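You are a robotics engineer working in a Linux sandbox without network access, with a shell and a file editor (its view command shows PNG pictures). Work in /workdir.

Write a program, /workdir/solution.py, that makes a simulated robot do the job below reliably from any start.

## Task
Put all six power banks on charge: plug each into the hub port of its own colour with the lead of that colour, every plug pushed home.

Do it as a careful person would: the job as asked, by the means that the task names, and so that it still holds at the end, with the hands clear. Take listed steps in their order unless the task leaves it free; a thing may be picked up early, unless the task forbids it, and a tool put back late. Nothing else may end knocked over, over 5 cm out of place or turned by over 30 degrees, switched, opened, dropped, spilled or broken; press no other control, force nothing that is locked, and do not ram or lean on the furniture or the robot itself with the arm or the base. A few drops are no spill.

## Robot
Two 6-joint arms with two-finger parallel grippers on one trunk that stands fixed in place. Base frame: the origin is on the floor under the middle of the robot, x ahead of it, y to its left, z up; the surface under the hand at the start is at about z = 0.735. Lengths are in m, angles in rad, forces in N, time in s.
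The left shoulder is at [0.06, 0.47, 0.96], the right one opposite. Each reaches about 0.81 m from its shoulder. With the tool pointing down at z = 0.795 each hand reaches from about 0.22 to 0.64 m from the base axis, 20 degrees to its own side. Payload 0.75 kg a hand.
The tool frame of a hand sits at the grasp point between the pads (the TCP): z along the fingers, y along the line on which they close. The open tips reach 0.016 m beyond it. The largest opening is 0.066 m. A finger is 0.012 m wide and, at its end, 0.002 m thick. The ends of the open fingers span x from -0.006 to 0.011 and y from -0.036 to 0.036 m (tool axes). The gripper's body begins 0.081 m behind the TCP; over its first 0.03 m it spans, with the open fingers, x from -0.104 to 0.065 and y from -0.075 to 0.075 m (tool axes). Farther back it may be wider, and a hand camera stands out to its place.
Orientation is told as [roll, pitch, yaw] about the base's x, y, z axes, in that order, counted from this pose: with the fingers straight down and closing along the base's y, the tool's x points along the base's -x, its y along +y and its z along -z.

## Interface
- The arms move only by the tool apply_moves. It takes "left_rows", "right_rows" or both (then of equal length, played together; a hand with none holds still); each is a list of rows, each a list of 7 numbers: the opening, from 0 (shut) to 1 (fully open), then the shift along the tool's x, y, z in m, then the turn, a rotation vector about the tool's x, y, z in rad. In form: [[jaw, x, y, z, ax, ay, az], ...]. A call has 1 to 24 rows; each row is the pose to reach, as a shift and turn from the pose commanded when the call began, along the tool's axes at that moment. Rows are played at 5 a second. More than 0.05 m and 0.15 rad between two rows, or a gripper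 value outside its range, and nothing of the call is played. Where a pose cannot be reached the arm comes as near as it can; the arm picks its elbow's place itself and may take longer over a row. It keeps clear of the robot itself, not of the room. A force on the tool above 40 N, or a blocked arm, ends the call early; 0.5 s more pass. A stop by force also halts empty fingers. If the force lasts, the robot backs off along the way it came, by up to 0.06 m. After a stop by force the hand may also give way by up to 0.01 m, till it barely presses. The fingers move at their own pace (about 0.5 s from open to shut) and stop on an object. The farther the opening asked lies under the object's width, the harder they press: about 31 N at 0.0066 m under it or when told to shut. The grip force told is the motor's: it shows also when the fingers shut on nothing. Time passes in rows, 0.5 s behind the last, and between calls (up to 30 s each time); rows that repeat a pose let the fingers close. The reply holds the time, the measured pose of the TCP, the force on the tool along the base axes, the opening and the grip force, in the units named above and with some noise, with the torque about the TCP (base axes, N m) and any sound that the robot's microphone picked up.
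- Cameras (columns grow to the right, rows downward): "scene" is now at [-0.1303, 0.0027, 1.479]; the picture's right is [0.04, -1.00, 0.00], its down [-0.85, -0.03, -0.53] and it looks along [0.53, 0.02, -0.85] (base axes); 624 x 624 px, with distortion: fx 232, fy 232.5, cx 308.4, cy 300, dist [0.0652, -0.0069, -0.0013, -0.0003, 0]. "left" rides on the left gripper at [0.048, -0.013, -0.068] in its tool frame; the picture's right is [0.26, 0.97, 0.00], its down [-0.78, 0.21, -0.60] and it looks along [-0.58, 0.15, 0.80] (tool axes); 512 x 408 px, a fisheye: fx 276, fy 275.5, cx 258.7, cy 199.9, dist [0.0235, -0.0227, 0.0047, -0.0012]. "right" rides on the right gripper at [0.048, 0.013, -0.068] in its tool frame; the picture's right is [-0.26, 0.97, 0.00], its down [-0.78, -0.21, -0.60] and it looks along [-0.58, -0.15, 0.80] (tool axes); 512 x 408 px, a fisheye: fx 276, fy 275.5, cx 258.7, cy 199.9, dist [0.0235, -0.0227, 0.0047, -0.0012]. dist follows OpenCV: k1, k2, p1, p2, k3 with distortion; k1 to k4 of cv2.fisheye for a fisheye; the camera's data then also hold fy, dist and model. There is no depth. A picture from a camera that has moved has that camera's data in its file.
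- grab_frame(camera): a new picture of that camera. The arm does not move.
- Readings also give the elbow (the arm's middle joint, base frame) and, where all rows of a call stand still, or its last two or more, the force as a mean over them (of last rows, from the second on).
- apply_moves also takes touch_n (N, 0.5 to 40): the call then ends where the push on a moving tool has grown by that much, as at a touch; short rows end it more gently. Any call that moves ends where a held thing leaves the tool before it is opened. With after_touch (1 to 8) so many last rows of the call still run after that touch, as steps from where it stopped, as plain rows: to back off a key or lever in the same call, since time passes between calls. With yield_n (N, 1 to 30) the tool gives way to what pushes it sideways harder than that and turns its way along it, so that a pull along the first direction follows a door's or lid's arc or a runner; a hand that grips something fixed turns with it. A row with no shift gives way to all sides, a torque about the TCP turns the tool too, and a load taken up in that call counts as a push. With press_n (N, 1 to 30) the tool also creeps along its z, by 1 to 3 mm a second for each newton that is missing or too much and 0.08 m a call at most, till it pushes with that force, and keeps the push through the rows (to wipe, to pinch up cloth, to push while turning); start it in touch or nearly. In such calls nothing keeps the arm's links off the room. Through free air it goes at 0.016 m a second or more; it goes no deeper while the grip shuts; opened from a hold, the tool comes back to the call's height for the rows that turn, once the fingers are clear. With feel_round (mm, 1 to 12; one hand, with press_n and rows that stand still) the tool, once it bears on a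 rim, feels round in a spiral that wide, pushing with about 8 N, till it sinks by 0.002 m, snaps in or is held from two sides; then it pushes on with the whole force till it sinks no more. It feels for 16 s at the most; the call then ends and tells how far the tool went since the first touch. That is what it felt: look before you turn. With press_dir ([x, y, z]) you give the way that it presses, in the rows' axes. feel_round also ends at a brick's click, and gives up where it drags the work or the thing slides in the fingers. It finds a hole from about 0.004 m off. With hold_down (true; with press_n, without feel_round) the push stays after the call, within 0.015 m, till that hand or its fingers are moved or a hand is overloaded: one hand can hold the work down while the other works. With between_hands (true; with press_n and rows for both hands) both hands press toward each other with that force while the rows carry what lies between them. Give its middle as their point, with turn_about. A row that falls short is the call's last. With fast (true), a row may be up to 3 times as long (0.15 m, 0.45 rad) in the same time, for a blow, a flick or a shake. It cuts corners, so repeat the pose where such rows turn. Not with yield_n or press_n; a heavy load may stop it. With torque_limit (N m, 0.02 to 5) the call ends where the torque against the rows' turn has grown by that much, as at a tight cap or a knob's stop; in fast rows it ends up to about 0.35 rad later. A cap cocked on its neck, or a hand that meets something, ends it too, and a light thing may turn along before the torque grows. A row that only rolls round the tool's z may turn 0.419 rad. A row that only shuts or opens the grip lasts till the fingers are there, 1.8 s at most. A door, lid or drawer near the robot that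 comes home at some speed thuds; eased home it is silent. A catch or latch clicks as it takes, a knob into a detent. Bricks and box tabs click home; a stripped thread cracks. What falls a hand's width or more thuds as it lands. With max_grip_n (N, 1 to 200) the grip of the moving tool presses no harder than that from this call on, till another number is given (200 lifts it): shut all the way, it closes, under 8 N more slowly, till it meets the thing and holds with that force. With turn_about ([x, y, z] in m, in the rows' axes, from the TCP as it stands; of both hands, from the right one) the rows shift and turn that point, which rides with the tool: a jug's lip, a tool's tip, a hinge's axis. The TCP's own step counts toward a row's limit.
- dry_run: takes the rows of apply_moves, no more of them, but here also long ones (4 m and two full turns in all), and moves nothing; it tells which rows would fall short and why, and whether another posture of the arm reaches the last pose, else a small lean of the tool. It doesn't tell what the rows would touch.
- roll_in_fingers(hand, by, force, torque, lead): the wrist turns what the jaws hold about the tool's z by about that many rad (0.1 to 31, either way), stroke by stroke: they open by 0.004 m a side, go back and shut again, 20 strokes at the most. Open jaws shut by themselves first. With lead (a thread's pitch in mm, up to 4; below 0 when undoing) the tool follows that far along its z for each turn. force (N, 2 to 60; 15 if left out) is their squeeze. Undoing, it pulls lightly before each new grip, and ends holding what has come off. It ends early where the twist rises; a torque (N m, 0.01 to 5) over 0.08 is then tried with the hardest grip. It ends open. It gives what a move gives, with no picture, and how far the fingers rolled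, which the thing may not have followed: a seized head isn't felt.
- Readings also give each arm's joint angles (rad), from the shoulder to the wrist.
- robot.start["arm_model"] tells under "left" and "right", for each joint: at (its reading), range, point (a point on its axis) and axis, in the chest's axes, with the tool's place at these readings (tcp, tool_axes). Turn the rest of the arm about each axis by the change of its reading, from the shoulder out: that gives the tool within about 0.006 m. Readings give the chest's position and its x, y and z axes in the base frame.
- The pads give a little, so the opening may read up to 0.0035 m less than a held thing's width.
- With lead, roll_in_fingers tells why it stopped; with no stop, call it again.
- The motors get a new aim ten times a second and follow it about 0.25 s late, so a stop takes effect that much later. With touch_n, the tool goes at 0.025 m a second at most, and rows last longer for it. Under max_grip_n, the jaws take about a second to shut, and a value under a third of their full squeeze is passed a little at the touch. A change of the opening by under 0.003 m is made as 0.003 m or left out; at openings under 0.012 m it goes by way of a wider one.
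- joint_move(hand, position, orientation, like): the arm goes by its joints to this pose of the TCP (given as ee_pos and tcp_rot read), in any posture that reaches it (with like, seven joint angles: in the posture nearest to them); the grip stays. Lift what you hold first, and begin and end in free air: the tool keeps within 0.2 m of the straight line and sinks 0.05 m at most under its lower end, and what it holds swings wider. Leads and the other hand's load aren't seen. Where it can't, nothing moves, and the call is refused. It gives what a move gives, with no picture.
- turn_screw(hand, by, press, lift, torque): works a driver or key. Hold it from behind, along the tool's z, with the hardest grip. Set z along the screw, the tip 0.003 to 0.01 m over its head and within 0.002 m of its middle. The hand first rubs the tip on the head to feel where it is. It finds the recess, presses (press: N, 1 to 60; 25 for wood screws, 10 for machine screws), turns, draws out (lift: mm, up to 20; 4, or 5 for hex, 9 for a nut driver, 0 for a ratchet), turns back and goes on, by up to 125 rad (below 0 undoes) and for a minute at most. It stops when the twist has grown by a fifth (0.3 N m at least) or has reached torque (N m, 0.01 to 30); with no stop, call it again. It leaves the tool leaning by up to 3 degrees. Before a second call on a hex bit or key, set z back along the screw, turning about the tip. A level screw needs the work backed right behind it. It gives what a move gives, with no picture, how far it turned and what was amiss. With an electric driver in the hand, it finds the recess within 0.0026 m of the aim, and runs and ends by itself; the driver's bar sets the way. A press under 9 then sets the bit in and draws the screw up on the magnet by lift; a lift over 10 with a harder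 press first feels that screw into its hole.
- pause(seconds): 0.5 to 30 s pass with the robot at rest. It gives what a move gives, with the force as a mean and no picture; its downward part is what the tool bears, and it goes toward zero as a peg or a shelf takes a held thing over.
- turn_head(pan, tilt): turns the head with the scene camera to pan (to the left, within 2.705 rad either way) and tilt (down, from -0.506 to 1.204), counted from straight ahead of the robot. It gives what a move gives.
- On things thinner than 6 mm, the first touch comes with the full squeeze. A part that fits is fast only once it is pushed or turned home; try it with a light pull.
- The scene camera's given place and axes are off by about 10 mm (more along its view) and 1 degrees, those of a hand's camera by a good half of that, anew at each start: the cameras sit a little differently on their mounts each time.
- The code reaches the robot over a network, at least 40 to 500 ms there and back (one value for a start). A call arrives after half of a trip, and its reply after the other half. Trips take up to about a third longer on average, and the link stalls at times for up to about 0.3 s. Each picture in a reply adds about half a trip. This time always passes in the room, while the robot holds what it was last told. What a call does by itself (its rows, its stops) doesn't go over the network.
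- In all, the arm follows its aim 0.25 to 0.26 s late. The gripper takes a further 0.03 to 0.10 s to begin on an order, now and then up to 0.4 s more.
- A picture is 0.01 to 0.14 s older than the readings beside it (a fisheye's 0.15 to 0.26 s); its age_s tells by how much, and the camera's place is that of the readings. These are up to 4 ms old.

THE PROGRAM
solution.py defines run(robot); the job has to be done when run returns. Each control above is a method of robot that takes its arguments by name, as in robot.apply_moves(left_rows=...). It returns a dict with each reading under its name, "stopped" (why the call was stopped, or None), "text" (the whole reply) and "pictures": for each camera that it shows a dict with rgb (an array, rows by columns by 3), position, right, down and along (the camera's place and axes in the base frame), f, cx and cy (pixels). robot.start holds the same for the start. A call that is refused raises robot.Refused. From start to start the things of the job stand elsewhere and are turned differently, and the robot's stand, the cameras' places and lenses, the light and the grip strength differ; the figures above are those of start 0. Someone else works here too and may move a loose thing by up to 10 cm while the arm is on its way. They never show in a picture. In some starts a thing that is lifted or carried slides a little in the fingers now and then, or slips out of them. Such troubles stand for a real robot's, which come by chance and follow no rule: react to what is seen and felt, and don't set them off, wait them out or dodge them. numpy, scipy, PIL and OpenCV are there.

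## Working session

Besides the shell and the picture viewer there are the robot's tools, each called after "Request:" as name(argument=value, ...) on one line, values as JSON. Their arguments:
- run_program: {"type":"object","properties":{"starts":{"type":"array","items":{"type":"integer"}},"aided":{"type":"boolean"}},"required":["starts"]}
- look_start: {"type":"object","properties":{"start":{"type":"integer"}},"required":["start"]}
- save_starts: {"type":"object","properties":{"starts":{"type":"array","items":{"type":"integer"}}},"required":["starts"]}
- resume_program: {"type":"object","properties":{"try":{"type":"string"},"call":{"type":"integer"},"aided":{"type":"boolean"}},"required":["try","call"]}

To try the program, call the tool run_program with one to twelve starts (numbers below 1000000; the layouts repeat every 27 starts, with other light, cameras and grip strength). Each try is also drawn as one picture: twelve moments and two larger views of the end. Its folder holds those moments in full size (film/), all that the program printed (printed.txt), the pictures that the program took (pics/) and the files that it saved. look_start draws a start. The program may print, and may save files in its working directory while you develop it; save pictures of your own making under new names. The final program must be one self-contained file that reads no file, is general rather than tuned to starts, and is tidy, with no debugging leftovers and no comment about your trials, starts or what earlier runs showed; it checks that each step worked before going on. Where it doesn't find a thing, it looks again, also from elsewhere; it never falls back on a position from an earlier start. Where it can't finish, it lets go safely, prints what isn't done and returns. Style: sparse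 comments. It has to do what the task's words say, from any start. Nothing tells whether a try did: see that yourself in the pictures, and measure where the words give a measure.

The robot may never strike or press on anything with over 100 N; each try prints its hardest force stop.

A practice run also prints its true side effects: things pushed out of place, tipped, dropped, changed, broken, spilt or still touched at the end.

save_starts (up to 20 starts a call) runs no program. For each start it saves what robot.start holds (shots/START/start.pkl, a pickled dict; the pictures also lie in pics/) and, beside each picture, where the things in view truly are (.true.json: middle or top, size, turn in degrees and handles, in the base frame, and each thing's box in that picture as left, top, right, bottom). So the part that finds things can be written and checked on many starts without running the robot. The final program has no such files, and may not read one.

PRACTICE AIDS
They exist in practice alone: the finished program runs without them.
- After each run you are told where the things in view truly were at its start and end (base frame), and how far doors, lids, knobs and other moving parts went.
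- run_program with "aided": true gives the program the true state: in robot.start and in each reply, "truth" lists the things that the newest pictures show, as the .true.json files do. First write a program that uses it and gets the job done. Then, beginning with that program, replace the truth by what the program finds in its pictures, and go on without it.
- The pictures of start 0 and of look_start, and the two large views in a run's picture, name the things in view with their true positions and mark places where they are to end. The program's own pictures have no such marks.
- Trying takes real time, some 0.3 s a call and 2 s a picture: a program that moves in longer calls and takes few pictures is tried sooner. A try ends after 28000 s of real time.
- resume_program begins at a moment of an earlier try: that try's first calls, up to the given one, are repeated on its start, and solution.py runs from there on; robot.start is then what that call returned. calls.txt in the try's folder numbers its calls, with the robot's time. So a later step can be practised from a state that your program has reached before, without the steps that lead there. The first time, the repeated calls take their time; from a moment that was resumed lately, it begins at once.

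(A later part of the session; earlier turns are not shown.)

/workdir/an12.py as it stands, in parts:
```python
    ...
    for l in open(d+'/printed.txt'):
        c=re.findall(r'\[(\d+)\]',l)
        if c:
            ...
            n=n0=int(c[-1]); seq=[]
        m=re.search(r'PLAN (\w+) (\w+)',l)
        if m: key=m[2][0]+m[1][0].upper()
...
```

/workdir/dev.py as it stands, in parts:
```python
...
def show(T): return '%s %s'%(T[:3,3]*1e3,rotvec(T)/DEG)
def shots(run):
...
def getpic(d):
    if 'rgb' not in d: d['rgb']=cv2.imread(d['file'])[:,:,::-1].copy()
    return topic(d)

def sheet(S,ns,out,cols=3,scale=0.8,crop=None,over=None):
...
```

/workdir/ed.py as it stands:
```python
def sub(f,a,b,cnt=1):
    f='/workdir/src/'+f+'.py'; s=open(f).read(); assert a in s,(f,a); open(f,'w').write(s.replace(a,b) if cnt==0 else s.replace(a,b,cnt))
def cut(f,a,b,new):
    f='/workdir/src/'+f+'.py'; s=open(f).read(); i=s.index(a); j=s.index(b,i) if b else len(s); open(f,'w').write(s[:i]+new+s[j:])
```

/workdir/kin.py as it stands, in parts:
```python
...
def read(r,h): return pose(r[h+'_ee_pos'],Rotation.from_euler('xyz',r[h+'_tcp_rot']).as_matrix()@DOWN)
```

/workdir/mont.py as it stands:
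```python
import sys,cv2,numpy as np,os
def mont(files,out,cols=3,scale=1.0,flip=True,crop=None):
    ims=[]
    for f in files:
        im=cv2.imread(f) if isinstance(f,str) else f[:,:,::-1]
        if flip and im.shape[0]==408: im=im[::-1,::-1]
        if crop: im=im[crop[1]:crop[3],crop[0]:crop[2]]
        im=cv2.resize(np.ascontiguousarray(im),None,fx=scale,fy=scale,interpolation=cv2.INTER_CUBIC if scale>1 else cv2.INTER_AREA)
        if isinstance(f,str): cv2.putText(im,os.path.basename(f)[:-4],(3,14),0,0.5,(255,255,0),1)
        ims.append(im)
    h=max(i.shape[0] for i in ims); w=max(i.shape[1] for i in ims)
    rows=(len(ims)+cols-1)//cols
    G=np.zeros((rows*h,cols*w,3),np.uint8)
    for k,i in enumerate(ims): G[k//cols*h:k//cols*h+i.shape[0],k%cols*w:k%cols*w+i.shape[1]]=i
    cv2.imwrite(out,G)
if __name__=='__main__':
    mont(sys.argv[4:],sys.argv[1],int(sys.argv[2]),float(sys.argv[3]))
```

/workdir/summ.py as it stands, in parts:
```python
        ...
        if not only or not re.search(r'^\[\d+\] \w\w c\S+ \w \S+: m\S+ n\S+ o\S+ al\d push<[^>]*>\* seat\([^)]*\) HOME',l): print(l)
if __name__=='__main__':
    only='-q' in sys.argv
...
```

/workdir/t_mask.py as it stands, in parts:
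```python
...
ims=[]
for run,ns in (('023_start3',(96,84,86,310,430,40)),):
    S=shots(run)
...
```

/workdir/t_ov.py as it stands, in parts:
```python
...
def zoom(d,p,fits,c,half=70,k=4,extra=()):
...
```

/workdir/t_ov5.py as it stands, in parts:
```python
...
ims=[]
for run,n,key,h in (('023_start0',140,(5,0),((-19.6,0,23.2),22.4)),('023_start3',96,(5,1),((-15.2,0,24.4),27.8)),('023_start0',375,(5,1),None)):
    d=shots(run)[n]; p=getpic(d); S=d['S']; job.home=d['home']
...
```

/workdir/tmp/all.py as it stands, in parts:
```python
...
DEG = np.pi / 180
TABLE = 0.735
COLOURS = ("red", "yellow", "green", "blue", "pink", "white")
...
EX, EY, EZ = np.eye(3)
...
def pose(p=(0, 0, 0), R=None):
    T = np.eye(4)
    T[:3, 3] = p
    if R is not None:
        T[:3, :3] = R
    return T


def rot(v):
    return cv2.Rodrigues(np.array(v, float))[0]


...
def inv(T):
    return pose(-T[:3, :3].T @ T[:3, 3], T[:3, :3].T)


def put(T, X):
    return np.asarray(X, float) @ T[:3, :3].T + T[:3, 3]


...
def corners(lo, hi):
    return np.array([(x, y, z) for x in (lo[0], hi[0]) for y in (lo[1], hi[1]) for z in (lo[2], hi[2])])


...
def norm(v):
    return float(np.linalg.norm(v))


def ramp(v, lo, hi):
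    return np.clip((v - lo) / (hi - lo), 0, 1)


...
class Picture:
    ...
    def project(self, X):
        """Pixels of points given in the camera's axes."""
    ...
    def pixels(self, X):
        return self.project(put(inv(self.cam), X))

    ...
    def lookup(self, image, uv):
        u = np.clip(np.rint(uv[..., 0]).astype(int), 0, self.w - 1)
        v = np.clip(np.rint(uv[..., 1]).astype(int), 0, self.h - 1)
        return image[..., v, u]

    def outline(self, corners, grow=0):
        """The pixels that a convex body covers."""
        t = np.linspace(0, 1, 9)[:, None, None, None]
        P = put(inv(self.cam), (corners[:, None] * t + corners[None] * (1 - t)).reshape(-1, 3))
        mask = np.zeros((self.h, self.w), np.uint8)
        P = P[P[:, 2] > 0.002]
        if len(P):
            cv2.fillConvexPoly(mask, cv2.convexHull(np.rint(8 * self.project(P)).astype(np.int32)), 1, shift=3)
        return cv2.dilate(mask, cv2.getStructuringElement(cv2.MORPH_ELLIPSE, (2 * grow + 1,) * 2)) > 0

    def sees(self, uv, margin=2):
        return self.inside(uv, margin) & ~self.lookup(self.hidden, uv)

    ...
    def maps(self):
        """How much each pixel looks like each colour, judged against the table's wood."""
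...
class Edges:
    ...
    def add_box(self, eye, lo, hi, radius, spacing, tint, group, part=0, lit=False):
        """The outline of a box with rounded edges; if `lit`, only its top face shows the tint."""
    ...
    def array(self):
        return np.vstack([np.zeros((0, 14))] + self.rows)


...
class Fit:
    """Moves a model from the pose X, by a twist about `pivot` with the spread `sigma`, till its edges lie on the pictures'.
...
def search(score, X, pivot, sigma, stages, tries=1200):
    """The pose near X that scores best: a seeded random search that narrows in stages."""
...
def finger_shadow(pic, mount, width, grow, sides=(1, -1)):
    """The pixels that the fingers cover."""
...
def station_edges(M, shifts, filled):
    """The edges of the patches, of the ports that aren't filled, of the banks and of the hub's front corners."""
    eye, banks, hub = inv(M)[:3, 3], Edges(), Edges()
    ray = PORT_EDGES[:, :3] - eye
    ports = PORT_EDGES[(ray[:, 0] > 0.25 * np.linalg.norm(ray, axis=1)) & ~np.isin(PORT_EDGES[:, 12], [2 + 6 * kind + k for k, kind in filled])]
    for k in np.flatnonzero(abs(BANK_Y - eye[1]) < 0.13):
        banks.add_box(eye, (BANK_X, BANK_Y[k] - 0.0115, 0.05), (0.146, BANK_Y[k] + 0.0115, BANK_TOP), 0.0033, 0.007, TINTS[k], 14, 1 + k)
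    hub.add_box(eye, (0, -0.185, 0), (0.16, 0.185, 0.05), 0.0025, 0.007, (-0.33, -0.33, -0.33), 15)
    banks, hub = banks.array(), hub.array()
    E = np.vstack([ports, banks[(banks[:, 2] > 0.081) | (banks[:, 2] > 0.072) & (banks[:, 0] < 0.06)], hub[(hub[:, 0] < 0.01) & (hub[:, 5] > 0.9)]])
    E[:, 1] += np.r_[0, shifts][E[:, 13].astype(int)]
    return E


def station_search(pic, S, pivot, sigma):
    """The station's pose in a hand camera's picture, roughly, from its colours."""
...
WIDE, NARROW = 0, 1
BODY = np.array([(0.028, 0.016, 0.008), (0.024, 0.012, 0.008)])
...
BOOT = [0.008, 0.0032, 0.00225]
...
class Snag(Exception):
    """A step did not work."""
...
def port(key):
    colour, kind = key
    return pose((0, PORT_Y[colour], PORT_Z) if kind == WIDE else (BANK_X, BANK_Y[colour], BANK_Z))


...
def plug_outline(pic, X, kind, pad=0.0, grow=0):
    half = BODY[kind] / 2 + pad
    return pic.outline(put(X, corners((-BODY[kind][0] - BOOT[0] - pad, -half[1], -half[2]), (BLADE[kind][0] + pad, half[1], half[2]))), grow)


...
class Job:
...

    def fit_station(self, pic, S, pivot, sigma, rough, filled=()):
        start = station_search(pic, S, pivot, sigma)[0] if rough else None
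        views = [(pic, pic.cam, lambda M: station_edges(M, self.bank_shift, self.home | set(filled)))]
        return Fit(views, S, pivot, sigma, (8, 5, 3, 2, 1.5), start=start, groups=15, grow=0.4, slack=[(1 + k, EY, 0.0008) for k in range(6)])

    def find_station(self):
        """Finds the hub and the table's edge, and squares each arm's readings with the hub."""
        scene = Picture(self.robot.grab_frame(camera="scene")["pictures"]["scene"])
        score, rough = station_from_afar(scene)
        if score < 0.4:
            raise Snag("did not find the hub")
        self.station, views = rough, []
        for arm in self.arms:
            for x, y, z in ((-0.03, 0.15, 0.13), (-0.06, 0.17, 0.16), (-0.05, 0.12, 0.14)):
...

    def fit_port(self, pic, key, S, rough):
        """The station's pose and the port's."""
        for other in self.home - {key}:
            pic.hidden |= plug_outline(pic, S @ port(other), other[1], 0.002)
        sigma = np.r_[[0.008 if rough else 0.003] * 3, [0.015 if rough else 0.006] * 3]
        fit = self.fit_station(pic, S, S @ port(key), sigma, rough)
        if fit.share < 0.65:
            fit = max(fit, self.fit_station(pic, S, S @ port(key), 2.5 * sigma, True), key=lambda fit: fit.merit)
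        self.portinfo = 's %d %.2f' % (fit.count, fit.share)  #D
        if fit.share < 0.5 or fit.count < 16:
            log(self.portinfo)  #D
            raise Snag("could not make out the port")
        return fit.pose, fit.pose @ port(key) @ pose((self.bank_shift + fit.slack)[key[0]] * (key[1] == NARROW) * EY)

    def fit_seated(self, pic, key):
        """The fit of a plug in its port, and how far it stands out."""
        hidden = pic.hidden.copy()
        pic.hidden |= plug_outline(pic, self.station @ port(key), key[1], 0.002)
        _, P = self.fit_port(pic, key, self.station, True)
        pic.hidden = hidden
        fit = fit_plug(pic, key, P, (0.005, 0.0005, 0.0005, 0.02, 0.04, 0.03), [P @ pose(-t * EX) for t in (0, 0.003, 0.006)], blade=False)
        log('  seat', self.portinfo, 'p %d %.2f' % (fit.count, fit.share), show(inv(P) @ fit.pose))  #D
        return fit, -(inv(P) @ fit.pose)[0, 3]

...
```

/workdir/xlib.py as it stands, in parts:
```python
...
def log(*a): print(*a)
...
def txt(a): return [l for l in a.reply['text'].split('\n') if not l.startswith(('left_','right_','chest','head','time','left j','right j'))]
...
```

View /workdir/tmp/a.png

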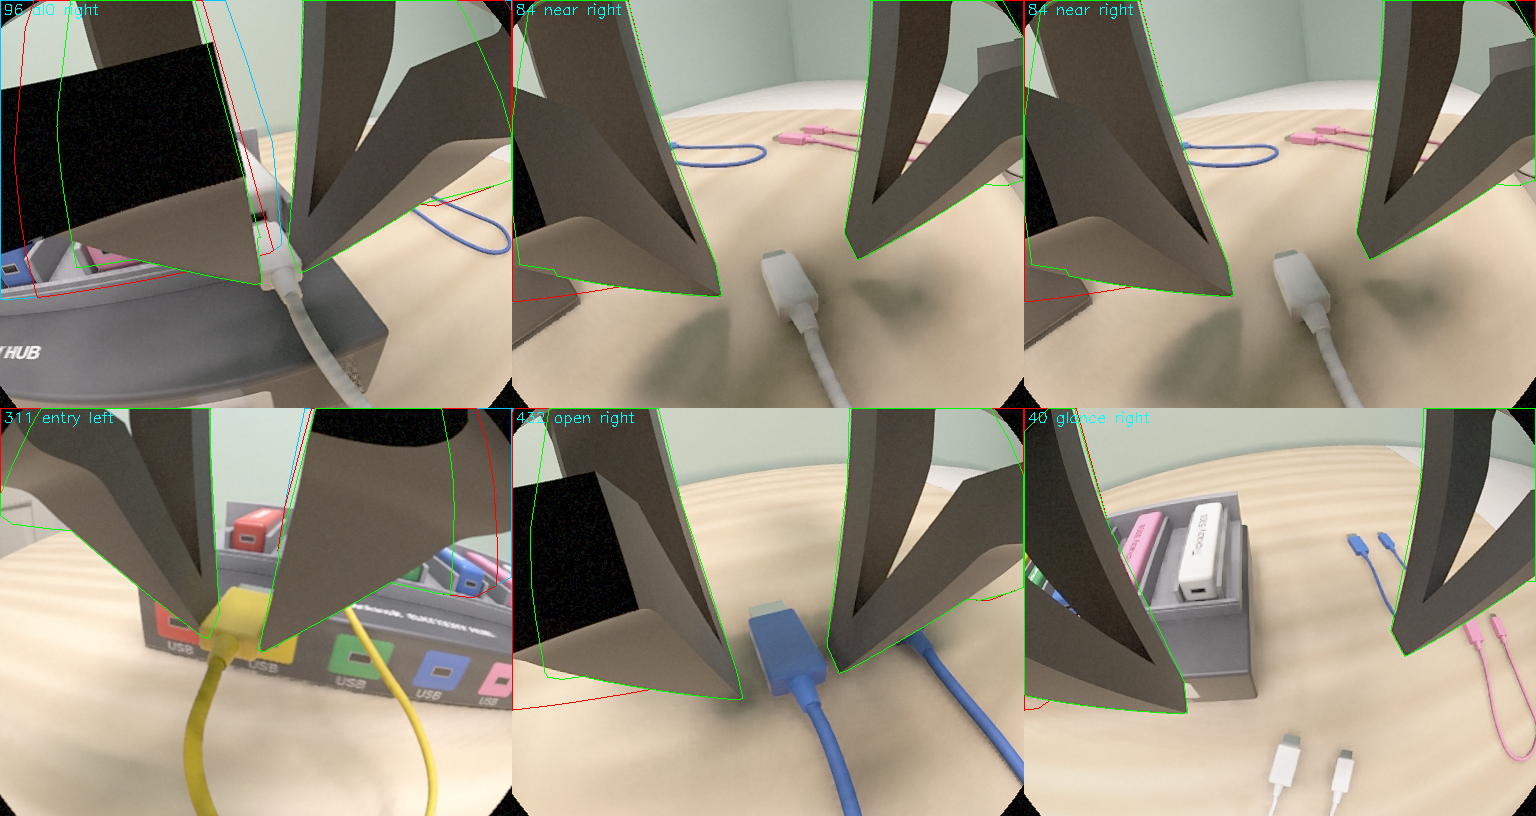

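```bash
cd /workdir; python3 - <<'E'
from ed import *
sub('b_hand','''            t = np.linspace(0, 1, 9)[:, None, None, None]
            P = put(inv(mount), (corners[:, None] * t + corners[None] * (1 - t)).reshape(-1, 3))
            outline = cv2.convexHull(np.rint(8 * pic.project(P[P[:, 2] > 0.002])).astype(np.int32))
''','''            t = np.linspace(0, 1, 21)[:, None, None, None]
            P = put(inv(mount), (corners[:, None] * t + corners[None] * (1 - t)).reshape(-1, 3))
            shown = (P[:, 2] > 0.002) & (np.linalg.norm(P, axis=1) > 0.03)
            outline = cv2.convexHull(np.rint(8 * pic.project(P[shown])).astype(np.int32))
''')
E
python3 - <<'E'
from dev import *
S=shots('023_start1'); print([(n,S[n]['tag']) for n in S if 78<n<150 or n>340])
ns=[n for n in S if 78<n<150]
sheet(S,[84,86,107,109,112,124,136,148,359][:9] if all(k in S for k in (84,86,107,109,112,124,136,148,359)) else ns[:12],'tmp/a.png',3,1.0)
E
grep -n "" runs/023_start1/printed.txt | sed -n '/PLAN narrow white/,+12p' | head -50 | cut -c1-180
```

```text
[(79, 'seat'), (82, 'glance'), (84, 'glance'), (86, 'mid'), (89, 'near'), (94, 'open'), (101, 'glance'), (103, 'glance'), (105, 'glance'), (107, 'glance'), (109, 'mid'), (112, 'near'), (116, 'glance'), (118, 'glance'), (120, 'glance'), (122, 'glance'), (124, 'mid'), (128, 'glance'), (130, 'glance'), (132, 'glance'), (134, 'glance'), (136, 'mid'), (140, 'glance'), (142, 'glance'), (144, 'glance'), (146, 'glance'), (148, 'mid'), (347, 'seat'), (351, 'glance'), (353, 'glance'), (355, 'glance'), (357, 'glance'), (359, 'mid')]
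58:PLAN narrow white plug cost 0.13 right 0.35 False dock from [ -13.  -144.8    4. ] [ 0.   0.  16.5]
59:[86] mid 0.90 47 [ 481.3 -177.1  737.9] [-0.7  1.1 20.2]
60:[89] near 0.89 55 [ 482.6 -176.   737.5] [-0.   1.6 18.9] 0.7
61: down [-3.6  7.3  6.3] [-18.4  -6.9  25.6]
62:[94] open 0.88 37 [-14.6  -9.9  26.9] [   3.7 -158.4   -0.4] width 0.0107 32.2
63:the narrow white plug slipped out of the fingers; looking again
64:[101]   saw narrow white plug 0.59 [ 490.7 -186.7] 30
65:[103]   saw narrow white plug 0.56 [ 490.9 -192.5] 30
66:[105]   saw narrow white plug 0.55 [ 485.4 -181.8] 25
67:[107]PLAN narrow white plug cost 1.18 right 0.45 False dock from [  -5.6 -146.2    4. ] [ 0.   0.  26.5]
68:[109] mid 0.62 31 [ 488.5 -175.8  739.2] [-1.  -0.7 26.9]
69:[112] near 0.12 7 [ 489.1 -175.3  738.5] [-1.2 -0.4 26.9] 0.7
70:lost sight of the narrow white plug; looking again
76:[122]PLAN narrow white plug cost 0.24 right 0.35 False dock from [  -9.9 -149.8    4. ] [ 0.   0.  16.5]
77:[124] mid 0.21 13 [ 488.6 -191.2  739. ] [-0.3  1.3 18.6]
78:the narrow white plug is not where it was; looking again
79:[128]   saw narrow white plug 0.54 [ 482.  -191.6] 25
80:[130]   saw narrow white plug 0.50 [ 487.9 -176.3] 30
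81:   saw narrow white plug 0.60 [ 460.8 -198.2] 10
82:[132]   saw narrow white plug 0.55 [ 491.1 -195.4] 15
83:   saw narrow white plug 0.55 [ 471.9 -201.7] 30
84:[134]PLAN narrow white plug cost 0.12 right 0.25 False dock from [ -36.1 -155.8    4. ] [0.  0.  6.5]
85:[136] mid 0.13 9 [ 460.9 -198.6  739.1] [ 0.3 -0.5  8. ]
86:the narrow white plug is not where it was; looking again
87:[140]   saw narrow white plug 0.63 [ 490.  -190.1] 20
88:   saw narrow white plug 0.55 [ 454.  -205.9] 25
94:[146]PLAN narrow white plug cost 0.44 right 0.35 False dock from [  -6.4 -149.5    4. ] [ 0.   0.  16.5]
95:[148] mid 0.12 6 [ 492.9 -190.   739.7] [-0.1  0.1 20.9]
96:the narrow white plug is not where it was; looking again
97:[153]   saw wide yellow plug 1.00 [359. 121.] 20
98:   saw narrow yellow plug 1.00 [373.3  83.9] 20
99:PLAN narrow yellow plug cost 0.44 left 0.65 False dock from [-106.2  131.1    4. ] [ 0.   0.  16.5]
100:[155] mid 1.00 55 [382.1  85.7 739.8] [ 1.4 -0.8 21.9]
101:[157] near 0.82 37 [380.3  85.  741.8] [ 0.2 -0.9 22. ] 0.7
102: down [-0.5  1.2  1.5] [-4.1  5.2  7. ]
103:[162] open 0.82 36 [-13.1  -1.4  26.9] [   0.2 -143.5   -0.8] width 0.0109 32.6
104: carried [-6.3 10.7  2.5] 0.0109
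105:[165]  entry p 21 0.81 s 224 0.97 hold [-13.5   0.3  25.9] 36.4 tip [-95.6   6.1   1.4] [0.6 0.6 0.1]
106:[167]  down  p 24 0.89 s 240 0.99 hold [-12.9   0.3  25.7] 36.4 tip [-19.3  -1.1   0.2] [ 0.1  0.1 -0.5]
228:[357]PLAN narrow white plug cost 0.11 right 0.35 False dock from [ -35.8 -152.9    4. ] [0.  0.  6.6]
229:[359] mid 0.77 37 [ 502.5 -182.4  733.7] [ 3.3  2.7 29.1]
230:   SHORT ['stops so far: 1, the hardest at 40 N', 'stopped in row 2 (right hand): the force on the tool passed its limit at 40 N (the readings are from after the stop); the com
231:the right hand was stopped; looking again
232:                                                                                                                                                                                
233:RESULT 2 home; tries 14 missing rW rN yW gW gN bW bN pW pN wN
```

View /workdir/tmp/a.png

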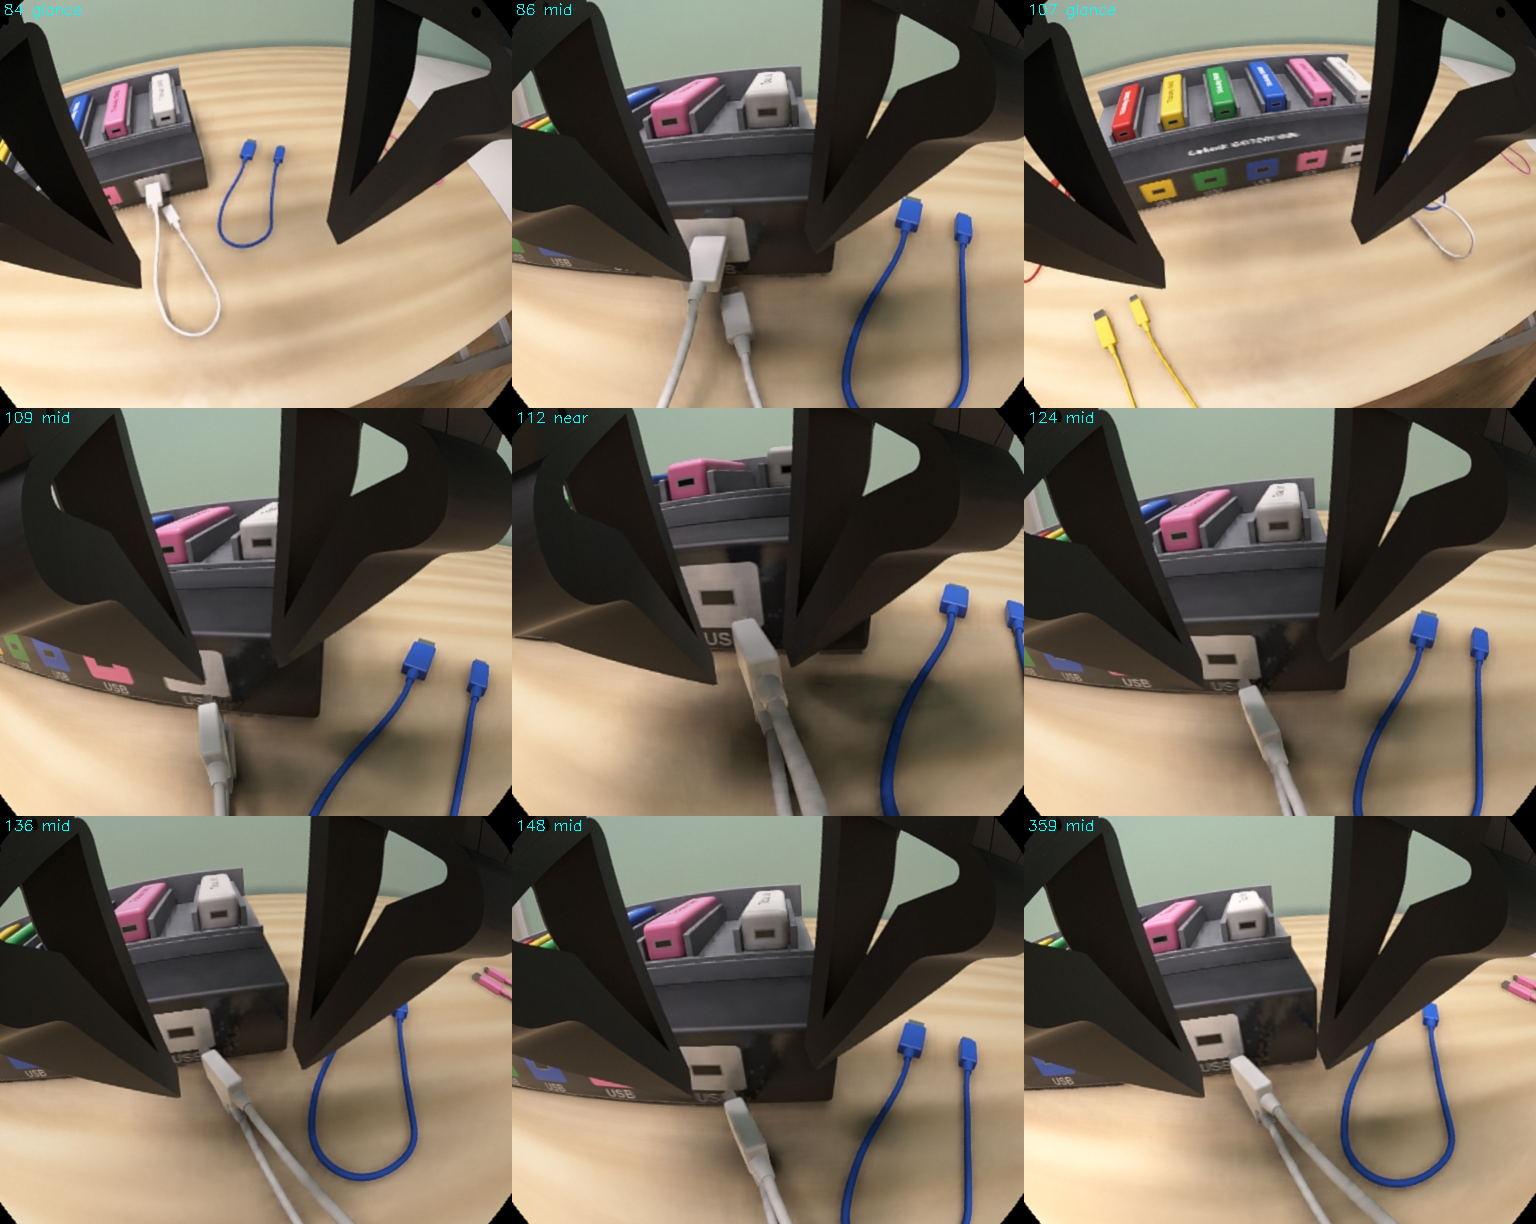

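```bash
cd /workdir; cat > t_port.py <<'E'
from dev import *
import re
# replays the station fit on docking pictures, following the program's own chain of priors
def cases(runs,tags=('al','down','entry','end','again')):
    for run in runs:
        S=shots(run); txt=open(glob.glob('runs/'+run+'*')[0]+'/printed.txt').read()
        key=None; keys={}; holds={}
        for l in txt.split('\n'):
            m=re.search(r'PLAN (\w+) (\w+)',l)
            if m: key=(COLOURS.index(m[2]),int(m[1]=='narrow'))
            c=re.findall(r'\[(\d+)\]',l)
            for n in c: keys[int(n)]=key
            m=re.search(r'hold \[([^\]]*)\] (\S+)',l)
            if m and c: holds[int(c[-1])]=pose(np.array(m[1].split(),float)*1e-3,rot((0,np.pi+float(m[2])*DEG,0)))
        last=None
        for n,d in S.items():
            if d['tag'].startswith(tags) and d['tag']!='again':
                last=holds.get(n,last)
                if last is not None: yield run,n,d,keys[n],last
class Fake(Job):
    def __init__(s): s.bank_shift=np.zeros(6); s.home=set(); s.offered=set()
if __name__=='__main__':
    job=Fake(); ims=[]
    from t_ov import zoom
    for run,n,d,key,hold in cases(['023_start3','023_start0','023_start2','023_start1']):
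        if key[0]!=5: continue
        p=getpic(d); p.hidden=finger_shadow(p,d['mount'],d['width'],1); p.hidden|=plug_outline(p,d['tool']@hold,key[1],grow=1); job.home=d['home']
        if d['tag']=='entry': S=d['S']
        try: S,P=job.fit_port(p,key,S,d['tag'] in('entry','down'))
        except Snag: print(run,n,d['tag'],'FAIL',job.portinfo); continue
        print(run,n,d['tag'],key,job.portinfo,show(inv(d['S']@port(key))@P))
E
python3 t_port.py
```

```text
023_start3 52 entry (5, 0) s 142 0.99 [-0.392  2.97   0.754] [0.463 0.025 0.396]
023_start3 54 down (5, 0) s 39 0.87 [-1.456  3.203 -0.727] [0.55  0.276 0.544]
023_start3 56 al0 (5, 0) s 42 0.89 [-1.9    2.233 -0.528] [0.555 0.354 0.569]
023_start3 58 al1 (5, 0) s 41 0.89 [-1.094  2.364 -0.518] [0.604 0.387 0.588]
023_start3 60 al2 (5, 0) s 36 0.88 [-1.423  2.231 -0.508] [0.537 0.446 0.646]
023_start3 73 end (5, 0) s 48 0.87 [-0.984  2.039 -0.417] [0.437 0.462 0.728]
023_start3 92 entry (5, 1) s 95 0.89 [ 0.291 -0.125  0.603] [ 0.317 -0.031 -0.362]
023_start3 94 down (5, 1) s 66 0.88 [ 0.036 -2.387 -0.443] [ 0.216  0.196 -0.121]
023_start3 96 al0 (5, 1) s 35 0.95 [-0.052 -3.245 -0.79 ] [ 0.229  0.082 -0.229]
023_start3 119 entry (5, 1) s 99 0.89 [ 0.755  2.055 -0.027] [ 0.463 -0.109 -0.042]
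023_start3 121 down (5, 1) s 77 0.89 [ 0.228 -0.606 -0.234] [ 0.035 -0.029 -0.169]
023_start3 123 al0 (5, 1) s 33 0.97 [ 0.193 -1.608 -0.678] [ 0.043 -0.112 -0.205]
023_start3 149 entry (5, 1) s 94 0.91 [-0.323  2.147  0.501] [ 0.257 -0.034 -0.226]
023_start3 151 down (5, 1) s 83 0.87 [ 0.079 -0.115 -0.24 ] [ 0.043  0.057 -0.001]
023_start3 153 al0 (5, 1) s 39 0.87 [-0.047 -0.952 -0.688] [-0.05  -0.002 -0.117]
023_start3 155 al1 (5, 1) s 24 0.96 [-0.35  -0.38  -0.713] [-0.124 -0.044 -0.163]
023_start3 186 entry (5, 1) s 110 0.90 [-0.329  2.664  0.61 ] [ 0.383 -0.151 -0.178]
023_start3 188 down (5, 1) s 72 0.88 [ 0.11  -0.114 -0.536] [ 0.149  0.218 -0.143]
023_start3 190 al0 (5, 1) s 31 0.94 [ 0.097 -0.69  -0.628] [ 0.122  0.087 -0.128]
023_start3 214 entry (5, 1) s 109 0.92 [0.691 2.962 1.372] [ 0.312 -0.159  0.197]
023_start3 216 down (5, 1) s 83 0.88 [-0.065 -0.736 -0.56 ] [ 0.031  0.026 -0.063]
023_start3 218 al0 (5, 1) s 34 0.89 [ 0.134 -1.787 -1.405] [ 0.003 -0.038 -0.066]
023_start0 138 entry (5, 0) s 147 0.99 [-6.193 -1.08   0.511] [ 0.031 -0.12  -1.195]
s 22 0.48
023_start0 140 down FAIL s 22 0.48
023_start0 278 entry (5, 0) s 173 0.99 [-5.883 -1.137  0.423] [-0.033 -0.044 -1.659]
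023_start0 280 down (5, 0) s 47 0.87 [-5.027 -1.923  0.43 ] [-0.022 -0.275 -1.627]
023_start0 282 al0 (5, 0) s 51 0.89 [-5.209 -1.37   0.961] [ 0.142 -0.213 -1.69 ]
023_start0 284 al1 (5, 0) s 50 0.91 [-4.909 -1.373  1.013] [ 0.179 -0.178 -1.697]
023_start0 286 al2 (5, 0) s 47 0.90 [-5.095 -1.072  0.877] [ 0.192 -0.214 -1.66 ]
023_start0 288 al3 (5, 0) s 54 0.92 [-4.951 -1.201  1.078] [ 0.246 -0.284 -1.731]
023_start0 290 al4 (5, 0) s 47 0.89 [-5.131 -1.105  0.96 ] [ 0.234 -0.267 -1.703]
023_start0 304 end (5, 0) s 63 0.93 [-4.88  -1.079  0.789] [ 0.226 -0.241 -1.655]
023_start0 347 entry (5, 1) s 118 0.85 [-1.227 -0.851  1.103] [-0.092 -0.061 -0.3  ]
023_start0 349 down (5, 1) s 109 0.84 [0.309 0.751 1.612] [ 0.421 -0.46  -0.114]
023_start0 351 al0 (5, 1) s 102 0.86 [0.504 1.003 1.45 ] [ 0.452 -0.529 -0.021]
023_start0 353 al1 (5, 1) s 69 0.95 [0.562 0.881 1.454] [ 0.549 -0.64  -0.   ]
023_start0 367 end (5, 1) s 46 0.98 [1.794 1.074 1.428] [ 0.666 -0.702  0.123]
023_start2 296 entry (5, 0) s 77 0.93 [ 5.074 -1.661 -1.05 ] [-0.848 -0.943 -0.265]
023_start2 298 down (5, 0) s 69 0.77 [ 5.355 -0.521 -1.074] [-0.868 -0.435  0.014]
023_start2 300 al0 (5, 0) s 50 0.66 [ 5.196 -0.361 -1.369] [-0.821 -0.363  0.02 ]
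023_start2 302 al1 (5, 0) s 45 0.78 [ 5.047 -0.528 -1.392] [-0.79  -0.285  0.021]
023_start2 304 al2 (5, 0) s 43 0.77 [ 5.228 -0.804 -1.414] [-0.774 -0.277  0.034]
023_start2 345 entry (5, 1) s 103 0.95 [-0.601 -0.242 -0.175] [-0.815 -0.482 -0.284]
023_start2 347 down (5, 1) s 143 0.93 [-0.18   0.257 -0.765] [-0.936 -0.763 -0.216]
023_start2 349 al0 (5, 1) s 53 0.96 [-0.238  0.073 -1.226] [-0.784 -0.979 -0.314]
023_start2 351 al1 (5, 1) s 40 1.00 [-0.136  0.315 -1.081] [-0.891 -1.013 -0.314]
023_start2 353 al2 (5, 1) s 35 0.97 [ 0.045  0.174 -1.459] [-0.996 -0.956 -0.271]
023_start2 355 al3 (5, 1) s 33 0.97 [-0.059  0.022 -1.094] [-1.116 -0.952 -0.234]
023_start2 357 al4 (5, 1) s 36 1.00 [ 0.188  0.122 -1.166] [-1.106 -0.91  -0.205]
023_start2 359 al5 (5, 1) s 33 0.97 [ 0.083  0.047 -1.394] [-1.152 -0.902 -0.079]
023_start2 361 al6 (5, 1) s 32 0.94 [ 0.002  0.29  -1.641] [-1.224 -0.859 -0.031]
023_start2 363 al7 (5, 1) s 30 0.94 [ 0.125  0.315 -1.664] [-1.295 -0.841 -0.068]
023_start1 56 entry (5, 0) s 158 1.00 [-0.706  1.938 -0.196] [0.306 0.099 0.349]
023_start1 58 down (5, 0) s 55 0.89 [ 0.295  2.    -1.301] [0.288 0.106 0.297]
023_start1 60 al0 (5, 0) s 62 0.94 [-0.822  2.592 -0.974] [0.315 0.176 0.173]
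023_start1 62 al1 (5, 0) s 62 0.93 [-1.247  2.845 -0.556] [0.269 0.251 0.176]
```

```bash
cd /workdir; python3 - <<'E'
from ed import *
# ---- station edges: also the hub's top edges at its two ends, in front of the tray
sub('c_station','''    hub.add_box(eye, (0, -0.185, 0), (0.16, 0.185, 0.05), 0.0025, 0.007, (-0.33, -0.33, -0.33), 15)
    banks, hub = banks.array(), hub.array()
    E = np.vstack([ports, banks[(banks[:, 2] > 0.081) | (banks[:, 2] > 0.072) & (banks[:, 0] < 0.06)], hub[(hub[:, 0] < 0.01) & (hub[:, 5] > 0.9)]])
''','''    hub.add_box(eye, (0, -0.185, 0), (0.16, 0.185, 0.05), 0.0025, 0.005, (-0.33, -0.33, -0.33), 15)
    banks, hub = banks.array(), hub.array()
    E = np.vstack([ports, banks[(banks[:, 2] > 0.081) | (banks[:, 2] > 0.072) & (banks[:, 0] < 0.06)],
                   hub[(hub[:, 0] < 0.035) & (abs(hub[:, 4]) < 0.1) & (hub[:, 2] > 0.003)]])
''')
cut('g_job','    def fit_station(','    def find_station','''    def fit_station(self, pic, S, pivot, sigma, rough):
        start = station_search(pic, S, pivot, sigma)[0] if rough else None
        views = [(pic, pic.cam, lambda M: station_edges(M, self.bank_shift, self.home))]
        return Fit(views, S, pivot, sigma, (8, 5, 3, 2, 1.5), start=start, groups=15, grow=0.4, slack=[(1 + k, EY, 0.0008) for k in range(6)])

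''')
cut('g_job','    def fit_port(','    def fit_seated','''    def fit_port(self, pic, key, S, rough):
        """The station's pose and the port's."""
        for other in self.home - {key}:
            pic.hidden |= plug_outline(pic, S @ port(other), other[1], 0.002)
        sigma, fits = np.repeat((0.008, 0.015) if rough else (0.003, 0.006), 3), []
        for spread, searched in ((1, False), (1, True), (2.5, True)):
            fits.append(self.fit_station(pic, S, S @ port(key), spread * sigma, searched))
            fit = max(fits, key=lambda fit: fit.merit)
            if fit.share > 0.7 and (searched or not rough):
                break
        self.portinfo = 's %d %.2f' % (fit.count, fit.share)  #D
        if fit.share < 0.5 or fit.count < (14 if fit.share > 0.7 else 24):
            log(self.portinfo)  #D
            raise Snag("could not make out the port")
        return fit.pose, fit.pose @ port(key) @ pose((self.bank_shift + fit.slack)[key[0]] * (key[1] == NARROW) * EY)

''')
E
cat > t_port2.py <<'E'
from t_port import *
from t_ov import zoom
job=Fake(); ims=[]; st=[]
_fs=Job.fit_station
def fs(self,*a):
    f=_fs(self,*a); self.all.append(f); return f
Job.fit_station=fs
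for run,n,d,key,hold in cases(['023_start3','023_start0','023_start2','023_start1']):
    if key[0] not in (0,5): continue
    p=getpic(d); p.hidden=finger_shadow(p,d['mount'],d['width'],1); p.hidden|=plug_outline(p,d['tool']@hold,key[1],grow=1); job.home=d['home']; job.all=[]
    if d['tag']=='entry': S=d['S']
    try: S,P=job.fit_port(p,key,S,d['tag'] in('entry','down'))
    except Snag: print(run,n,d['tag'],'FAIL',job.portinfo); continue
    f=max(job.all,key=lambda f:f.merit); h=f.used[:,12]==15; side=h&(abs(f.used[:,3])>0.9)
    st.append((f.share,f.count,f.good[side].sum(),side.sum(),f.good[h&~side].sum(),(h&~side).sum(),np.median(f.left[side]) if side.any() else np.nan))
    if (run[-1],n) in (('3',96),('0',140),('2',300),('2',351),('0',165),('3',352)): ims.append(zoom(d,p,[f],(256,204),256,1)[52:-52])
st=np.array(st); print(len(st),np.percentile(st[:,0],[0,5,25,50]),np.percentile(st[:,1],[0,5,25,50]),st[:,2:6].sum(0),np.nanpercentile(st[:,6],[10,50,90]))
mont(ims,'tmp/a.png',3,1,flip=False)
E
python3 t_port2.py
```

```text
118 [0.658 0.815 0.872 0.907] [25.   33.   41.25 50.5 ] [393. 393. 487. 561.] [-0.04   0.023  0.199]
```

View /workdir/tmp/a.png

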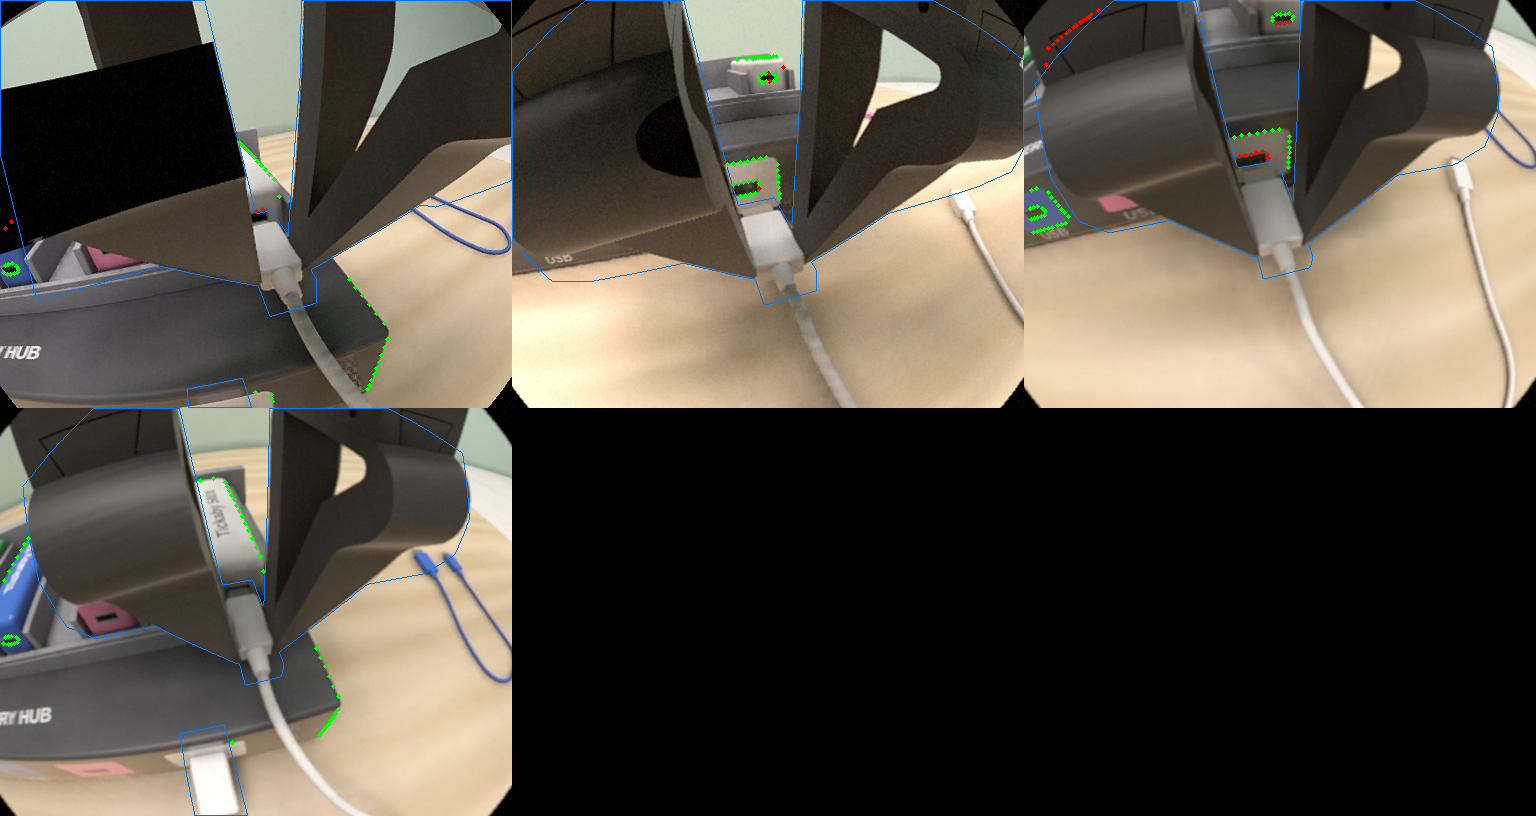

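```bash
cd /workdir; cat > src/c_ucord.py <<'E'


# ---------------------------------------------------------------- the cords

CORD = 0.25
CORD_Z = TABLE + 0.002
LINK = 0.005


def boot_end(X, kind):
    return put(X, -(BODY[kind][0] + BOOT[0]) * EX)


def follow_cord(pics, colour, starts, ways, length, edge):
    """The line of a cord in space, one point a link, from one of the starts on as far as the pictures agree on it."""
    rng, gains = np.random.default_rng(1), []
    for pic in pics:
        own = cv2.GaussianBlur(pic.maps[colour], (0, 0), 2.2)
        broad = cv2.erode(pic.maps[colour], np.ones((15, 15)))
        covered = cv2.dilate(np.delete(pic.maps, colour, 0).max(0), np.ones((3, 3)))
        gains.append(np.maximum(np.minimum(own / 0.8, 1) - 0.5 * cv2.dilate(broad, np.ones((15, 15))), 0.3 * covered))
    paths, ways, score = np.array(starts)[:, None], np.array(ways), np.zeros(len(starts))
    best = (0.0, paths[0])
    for _ in range(int(length / LINK)):
        parent = np.arange(6000) % len(paths)
        bend = rng.normal(size=(len(parent), 3)) * (0.17, 0.17, 0.1)
        way = ways[parent] + bend
        tip = paths[parent, -1] + LINK * way / np.linalg.norm(way, axis=1, keepdims=True)
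        tip[:, 2] = np.where(tip[:, 0] > edge - 0.005, np.maximum(tip[:, 2], CORD_Z), tip[:, 2])
        shown = np.array([np.where(pic.sees(uv), pic.lookup(gain, uv), np.nan) for pic, gain in zip(pics, gains) for uv in [pic.pixels(tip)]])
        count = np.isfinite(shown).sum(0)
        match = (np.nansum(np.sqrt(shown), 0) / np.maximum(count, 1)) ** 4
        value = score[parent] + (match - 0.2) * np.minimum(count / 2, 1) - 0.03 - 1.2 * (bend ** 2).sum(1) - 0.1 * ramp(tip[:, 2] - CORD_Z, 0, 0.01)
        order = np.argsort(-value)
        keep = order[np.sort(np.unique(np.rint(tip[order] / 0.0015), axis=0, return_index=True)[1])[:500]]
        paths, score = np.concatenate([paths[parent[keep]], tip[keep, None]], 1), value[keep]
        ways = (paths[:, -1] - paths[:, -2]) / LINK
        if score[0] > best[0]:
            best = (score[0], paths[0])
    return best[1]
E
cat > t_cord.py <<'E'
from dev import *
import time
def draw(S,ns,line,ims):
    for n in ns:
        d=S[n]; p=getpic(d); im=d['rgb'].copy()
        for k,q in enumerate(p.pixels(line)):
            h=np.clip((line[k,2]-CORD_Z)/0.04,0,1); cv2.circle(im,tuple(np.rint(q).astype(int)),1,(int(255*h),0,int(255*(1-h))) if k%10 else (0,0,0),-1)
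        im=np.ascontiguousarray(im[::-1,::-1]); cv2.putText(im,'%d'%n,(3,14),0,0.5,(0,255,255),1); ims.append(im)
if __name__=='__main__':
  for run,lo,hi in (('023_start2',935,990),('023_start0',615,660),('023_start1',80,110)):
    S=shots(run); print(run,[(n,(S[n]['cam'][:3,3]-S[n]['S'][:3,3]).round(2).tolist()) for n in S if lo<n<hi and S[n]['tag']=='glance'])
E
python3 t_cord.py
```

```text
023_start2 [(951, [-0.11, 0.11, 0.21]), (953, [-0.11, 0.18, 0.24]), (956, [-0.11, 0.01, 0.24]), (959, [0.03, 0.26, 0.25]), (961, [-0.11, 0.4, 0.24]), (964, [-0.11, -0.19, 0.24]), (967, [0.1, 0.28, 0.23]), (969, [0.03, 0.43, 0.24]), (972, [0.03, -0.26, 0.24]), (975, [0.17, 0.44, 0.24]), (978, [0.16, -0.28, 0.23]), (980, [-0.11, -0.4, 0.24]), (982, [0.03, -0.44, 0.23]), (984, [0.17, -0.44, 0.24])]
023_start0 [(627, [0.08, -0.35, 0.2]), (629, [0.07, -0.28, 0.23]), (631, [0.0, -0.26, 0.24]), (633, [0.12, -0.45, 0.23]), (635, [-0.0, -0.43, 0.24]), (637, [-0.14, -0.4, 0.24]), (639, [-0.15, -0.18, 0.24]), (642, [-0.15, -0.01, 0.24]), (644, [-0.15, 0.19, 0.24]), (646, [-0.01, 0.27, 0.24]), (648, [0.13, 0.29, 0.24]), (650, [-0.15, 0.41, 0.24]), (652, [-0.01, 0.44, 0.24]), (654, [0.12, 0.45, 0.24])]
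023_start1 [(82, [-0.14, -0.13, 0.2]), (84, [-0.19, -0.19, 0.23]), (101, [-0.09, -0.16, 0.19]), (103, [-0.2, -0.19, 0.24]), (105, [-0.05, -0.28, 0.23]), (107, [-0.2, 0.01, 0.23])]
```

```bash
cd /workdir; cat > t_cord2.py <<'E'
from t_cord import *
ims=[]
for run,ns,key in (('023_start2',(951,953,956),(0,0)),('023_start2',(951,956,964),(1,1)),('023_start1',(82,84),(5,0))):
    S=shots(run); pics=[getpic(S[n]) for n in ns]; X=S[ns[0]]['S']@port(key); t=time.time()
    line=follow_cord(pics,key[0],[boot_end(X,key[1])],[-X[:3,0]],0.27,0.2)
    print(run,len(line),'%.1fs'%(time.time()-t),((line[::4,2]-TABLE)*1e3).round(),put(inv(S[ns[0]]['S']),line[-1]))
    draw(S,ns,line,ims)
mont(ims,'tmp/a.png',3,1,flip=False)
E
python3 t_cord2.py
```

```text
023_start2 55 0.6s [28. 26. 24. 19. 18. 16. 18. 22. 28. 36. 43. 51. 59. 67.] [0.021 0.12  0.07 ]
023_start2 55 0.6s [74. 75. 84. 96. 99. 92. 79. 63. 50. 35. 20.  5.  2.  2.] [0.075 0.048 0.002]
023_start1 55 0.5s [ 28.  25.  17.   3.   2.   3.   6.  20.  40.  60.  79.  99. 117. 136.] [-0.146 -0.128  0.146]
```

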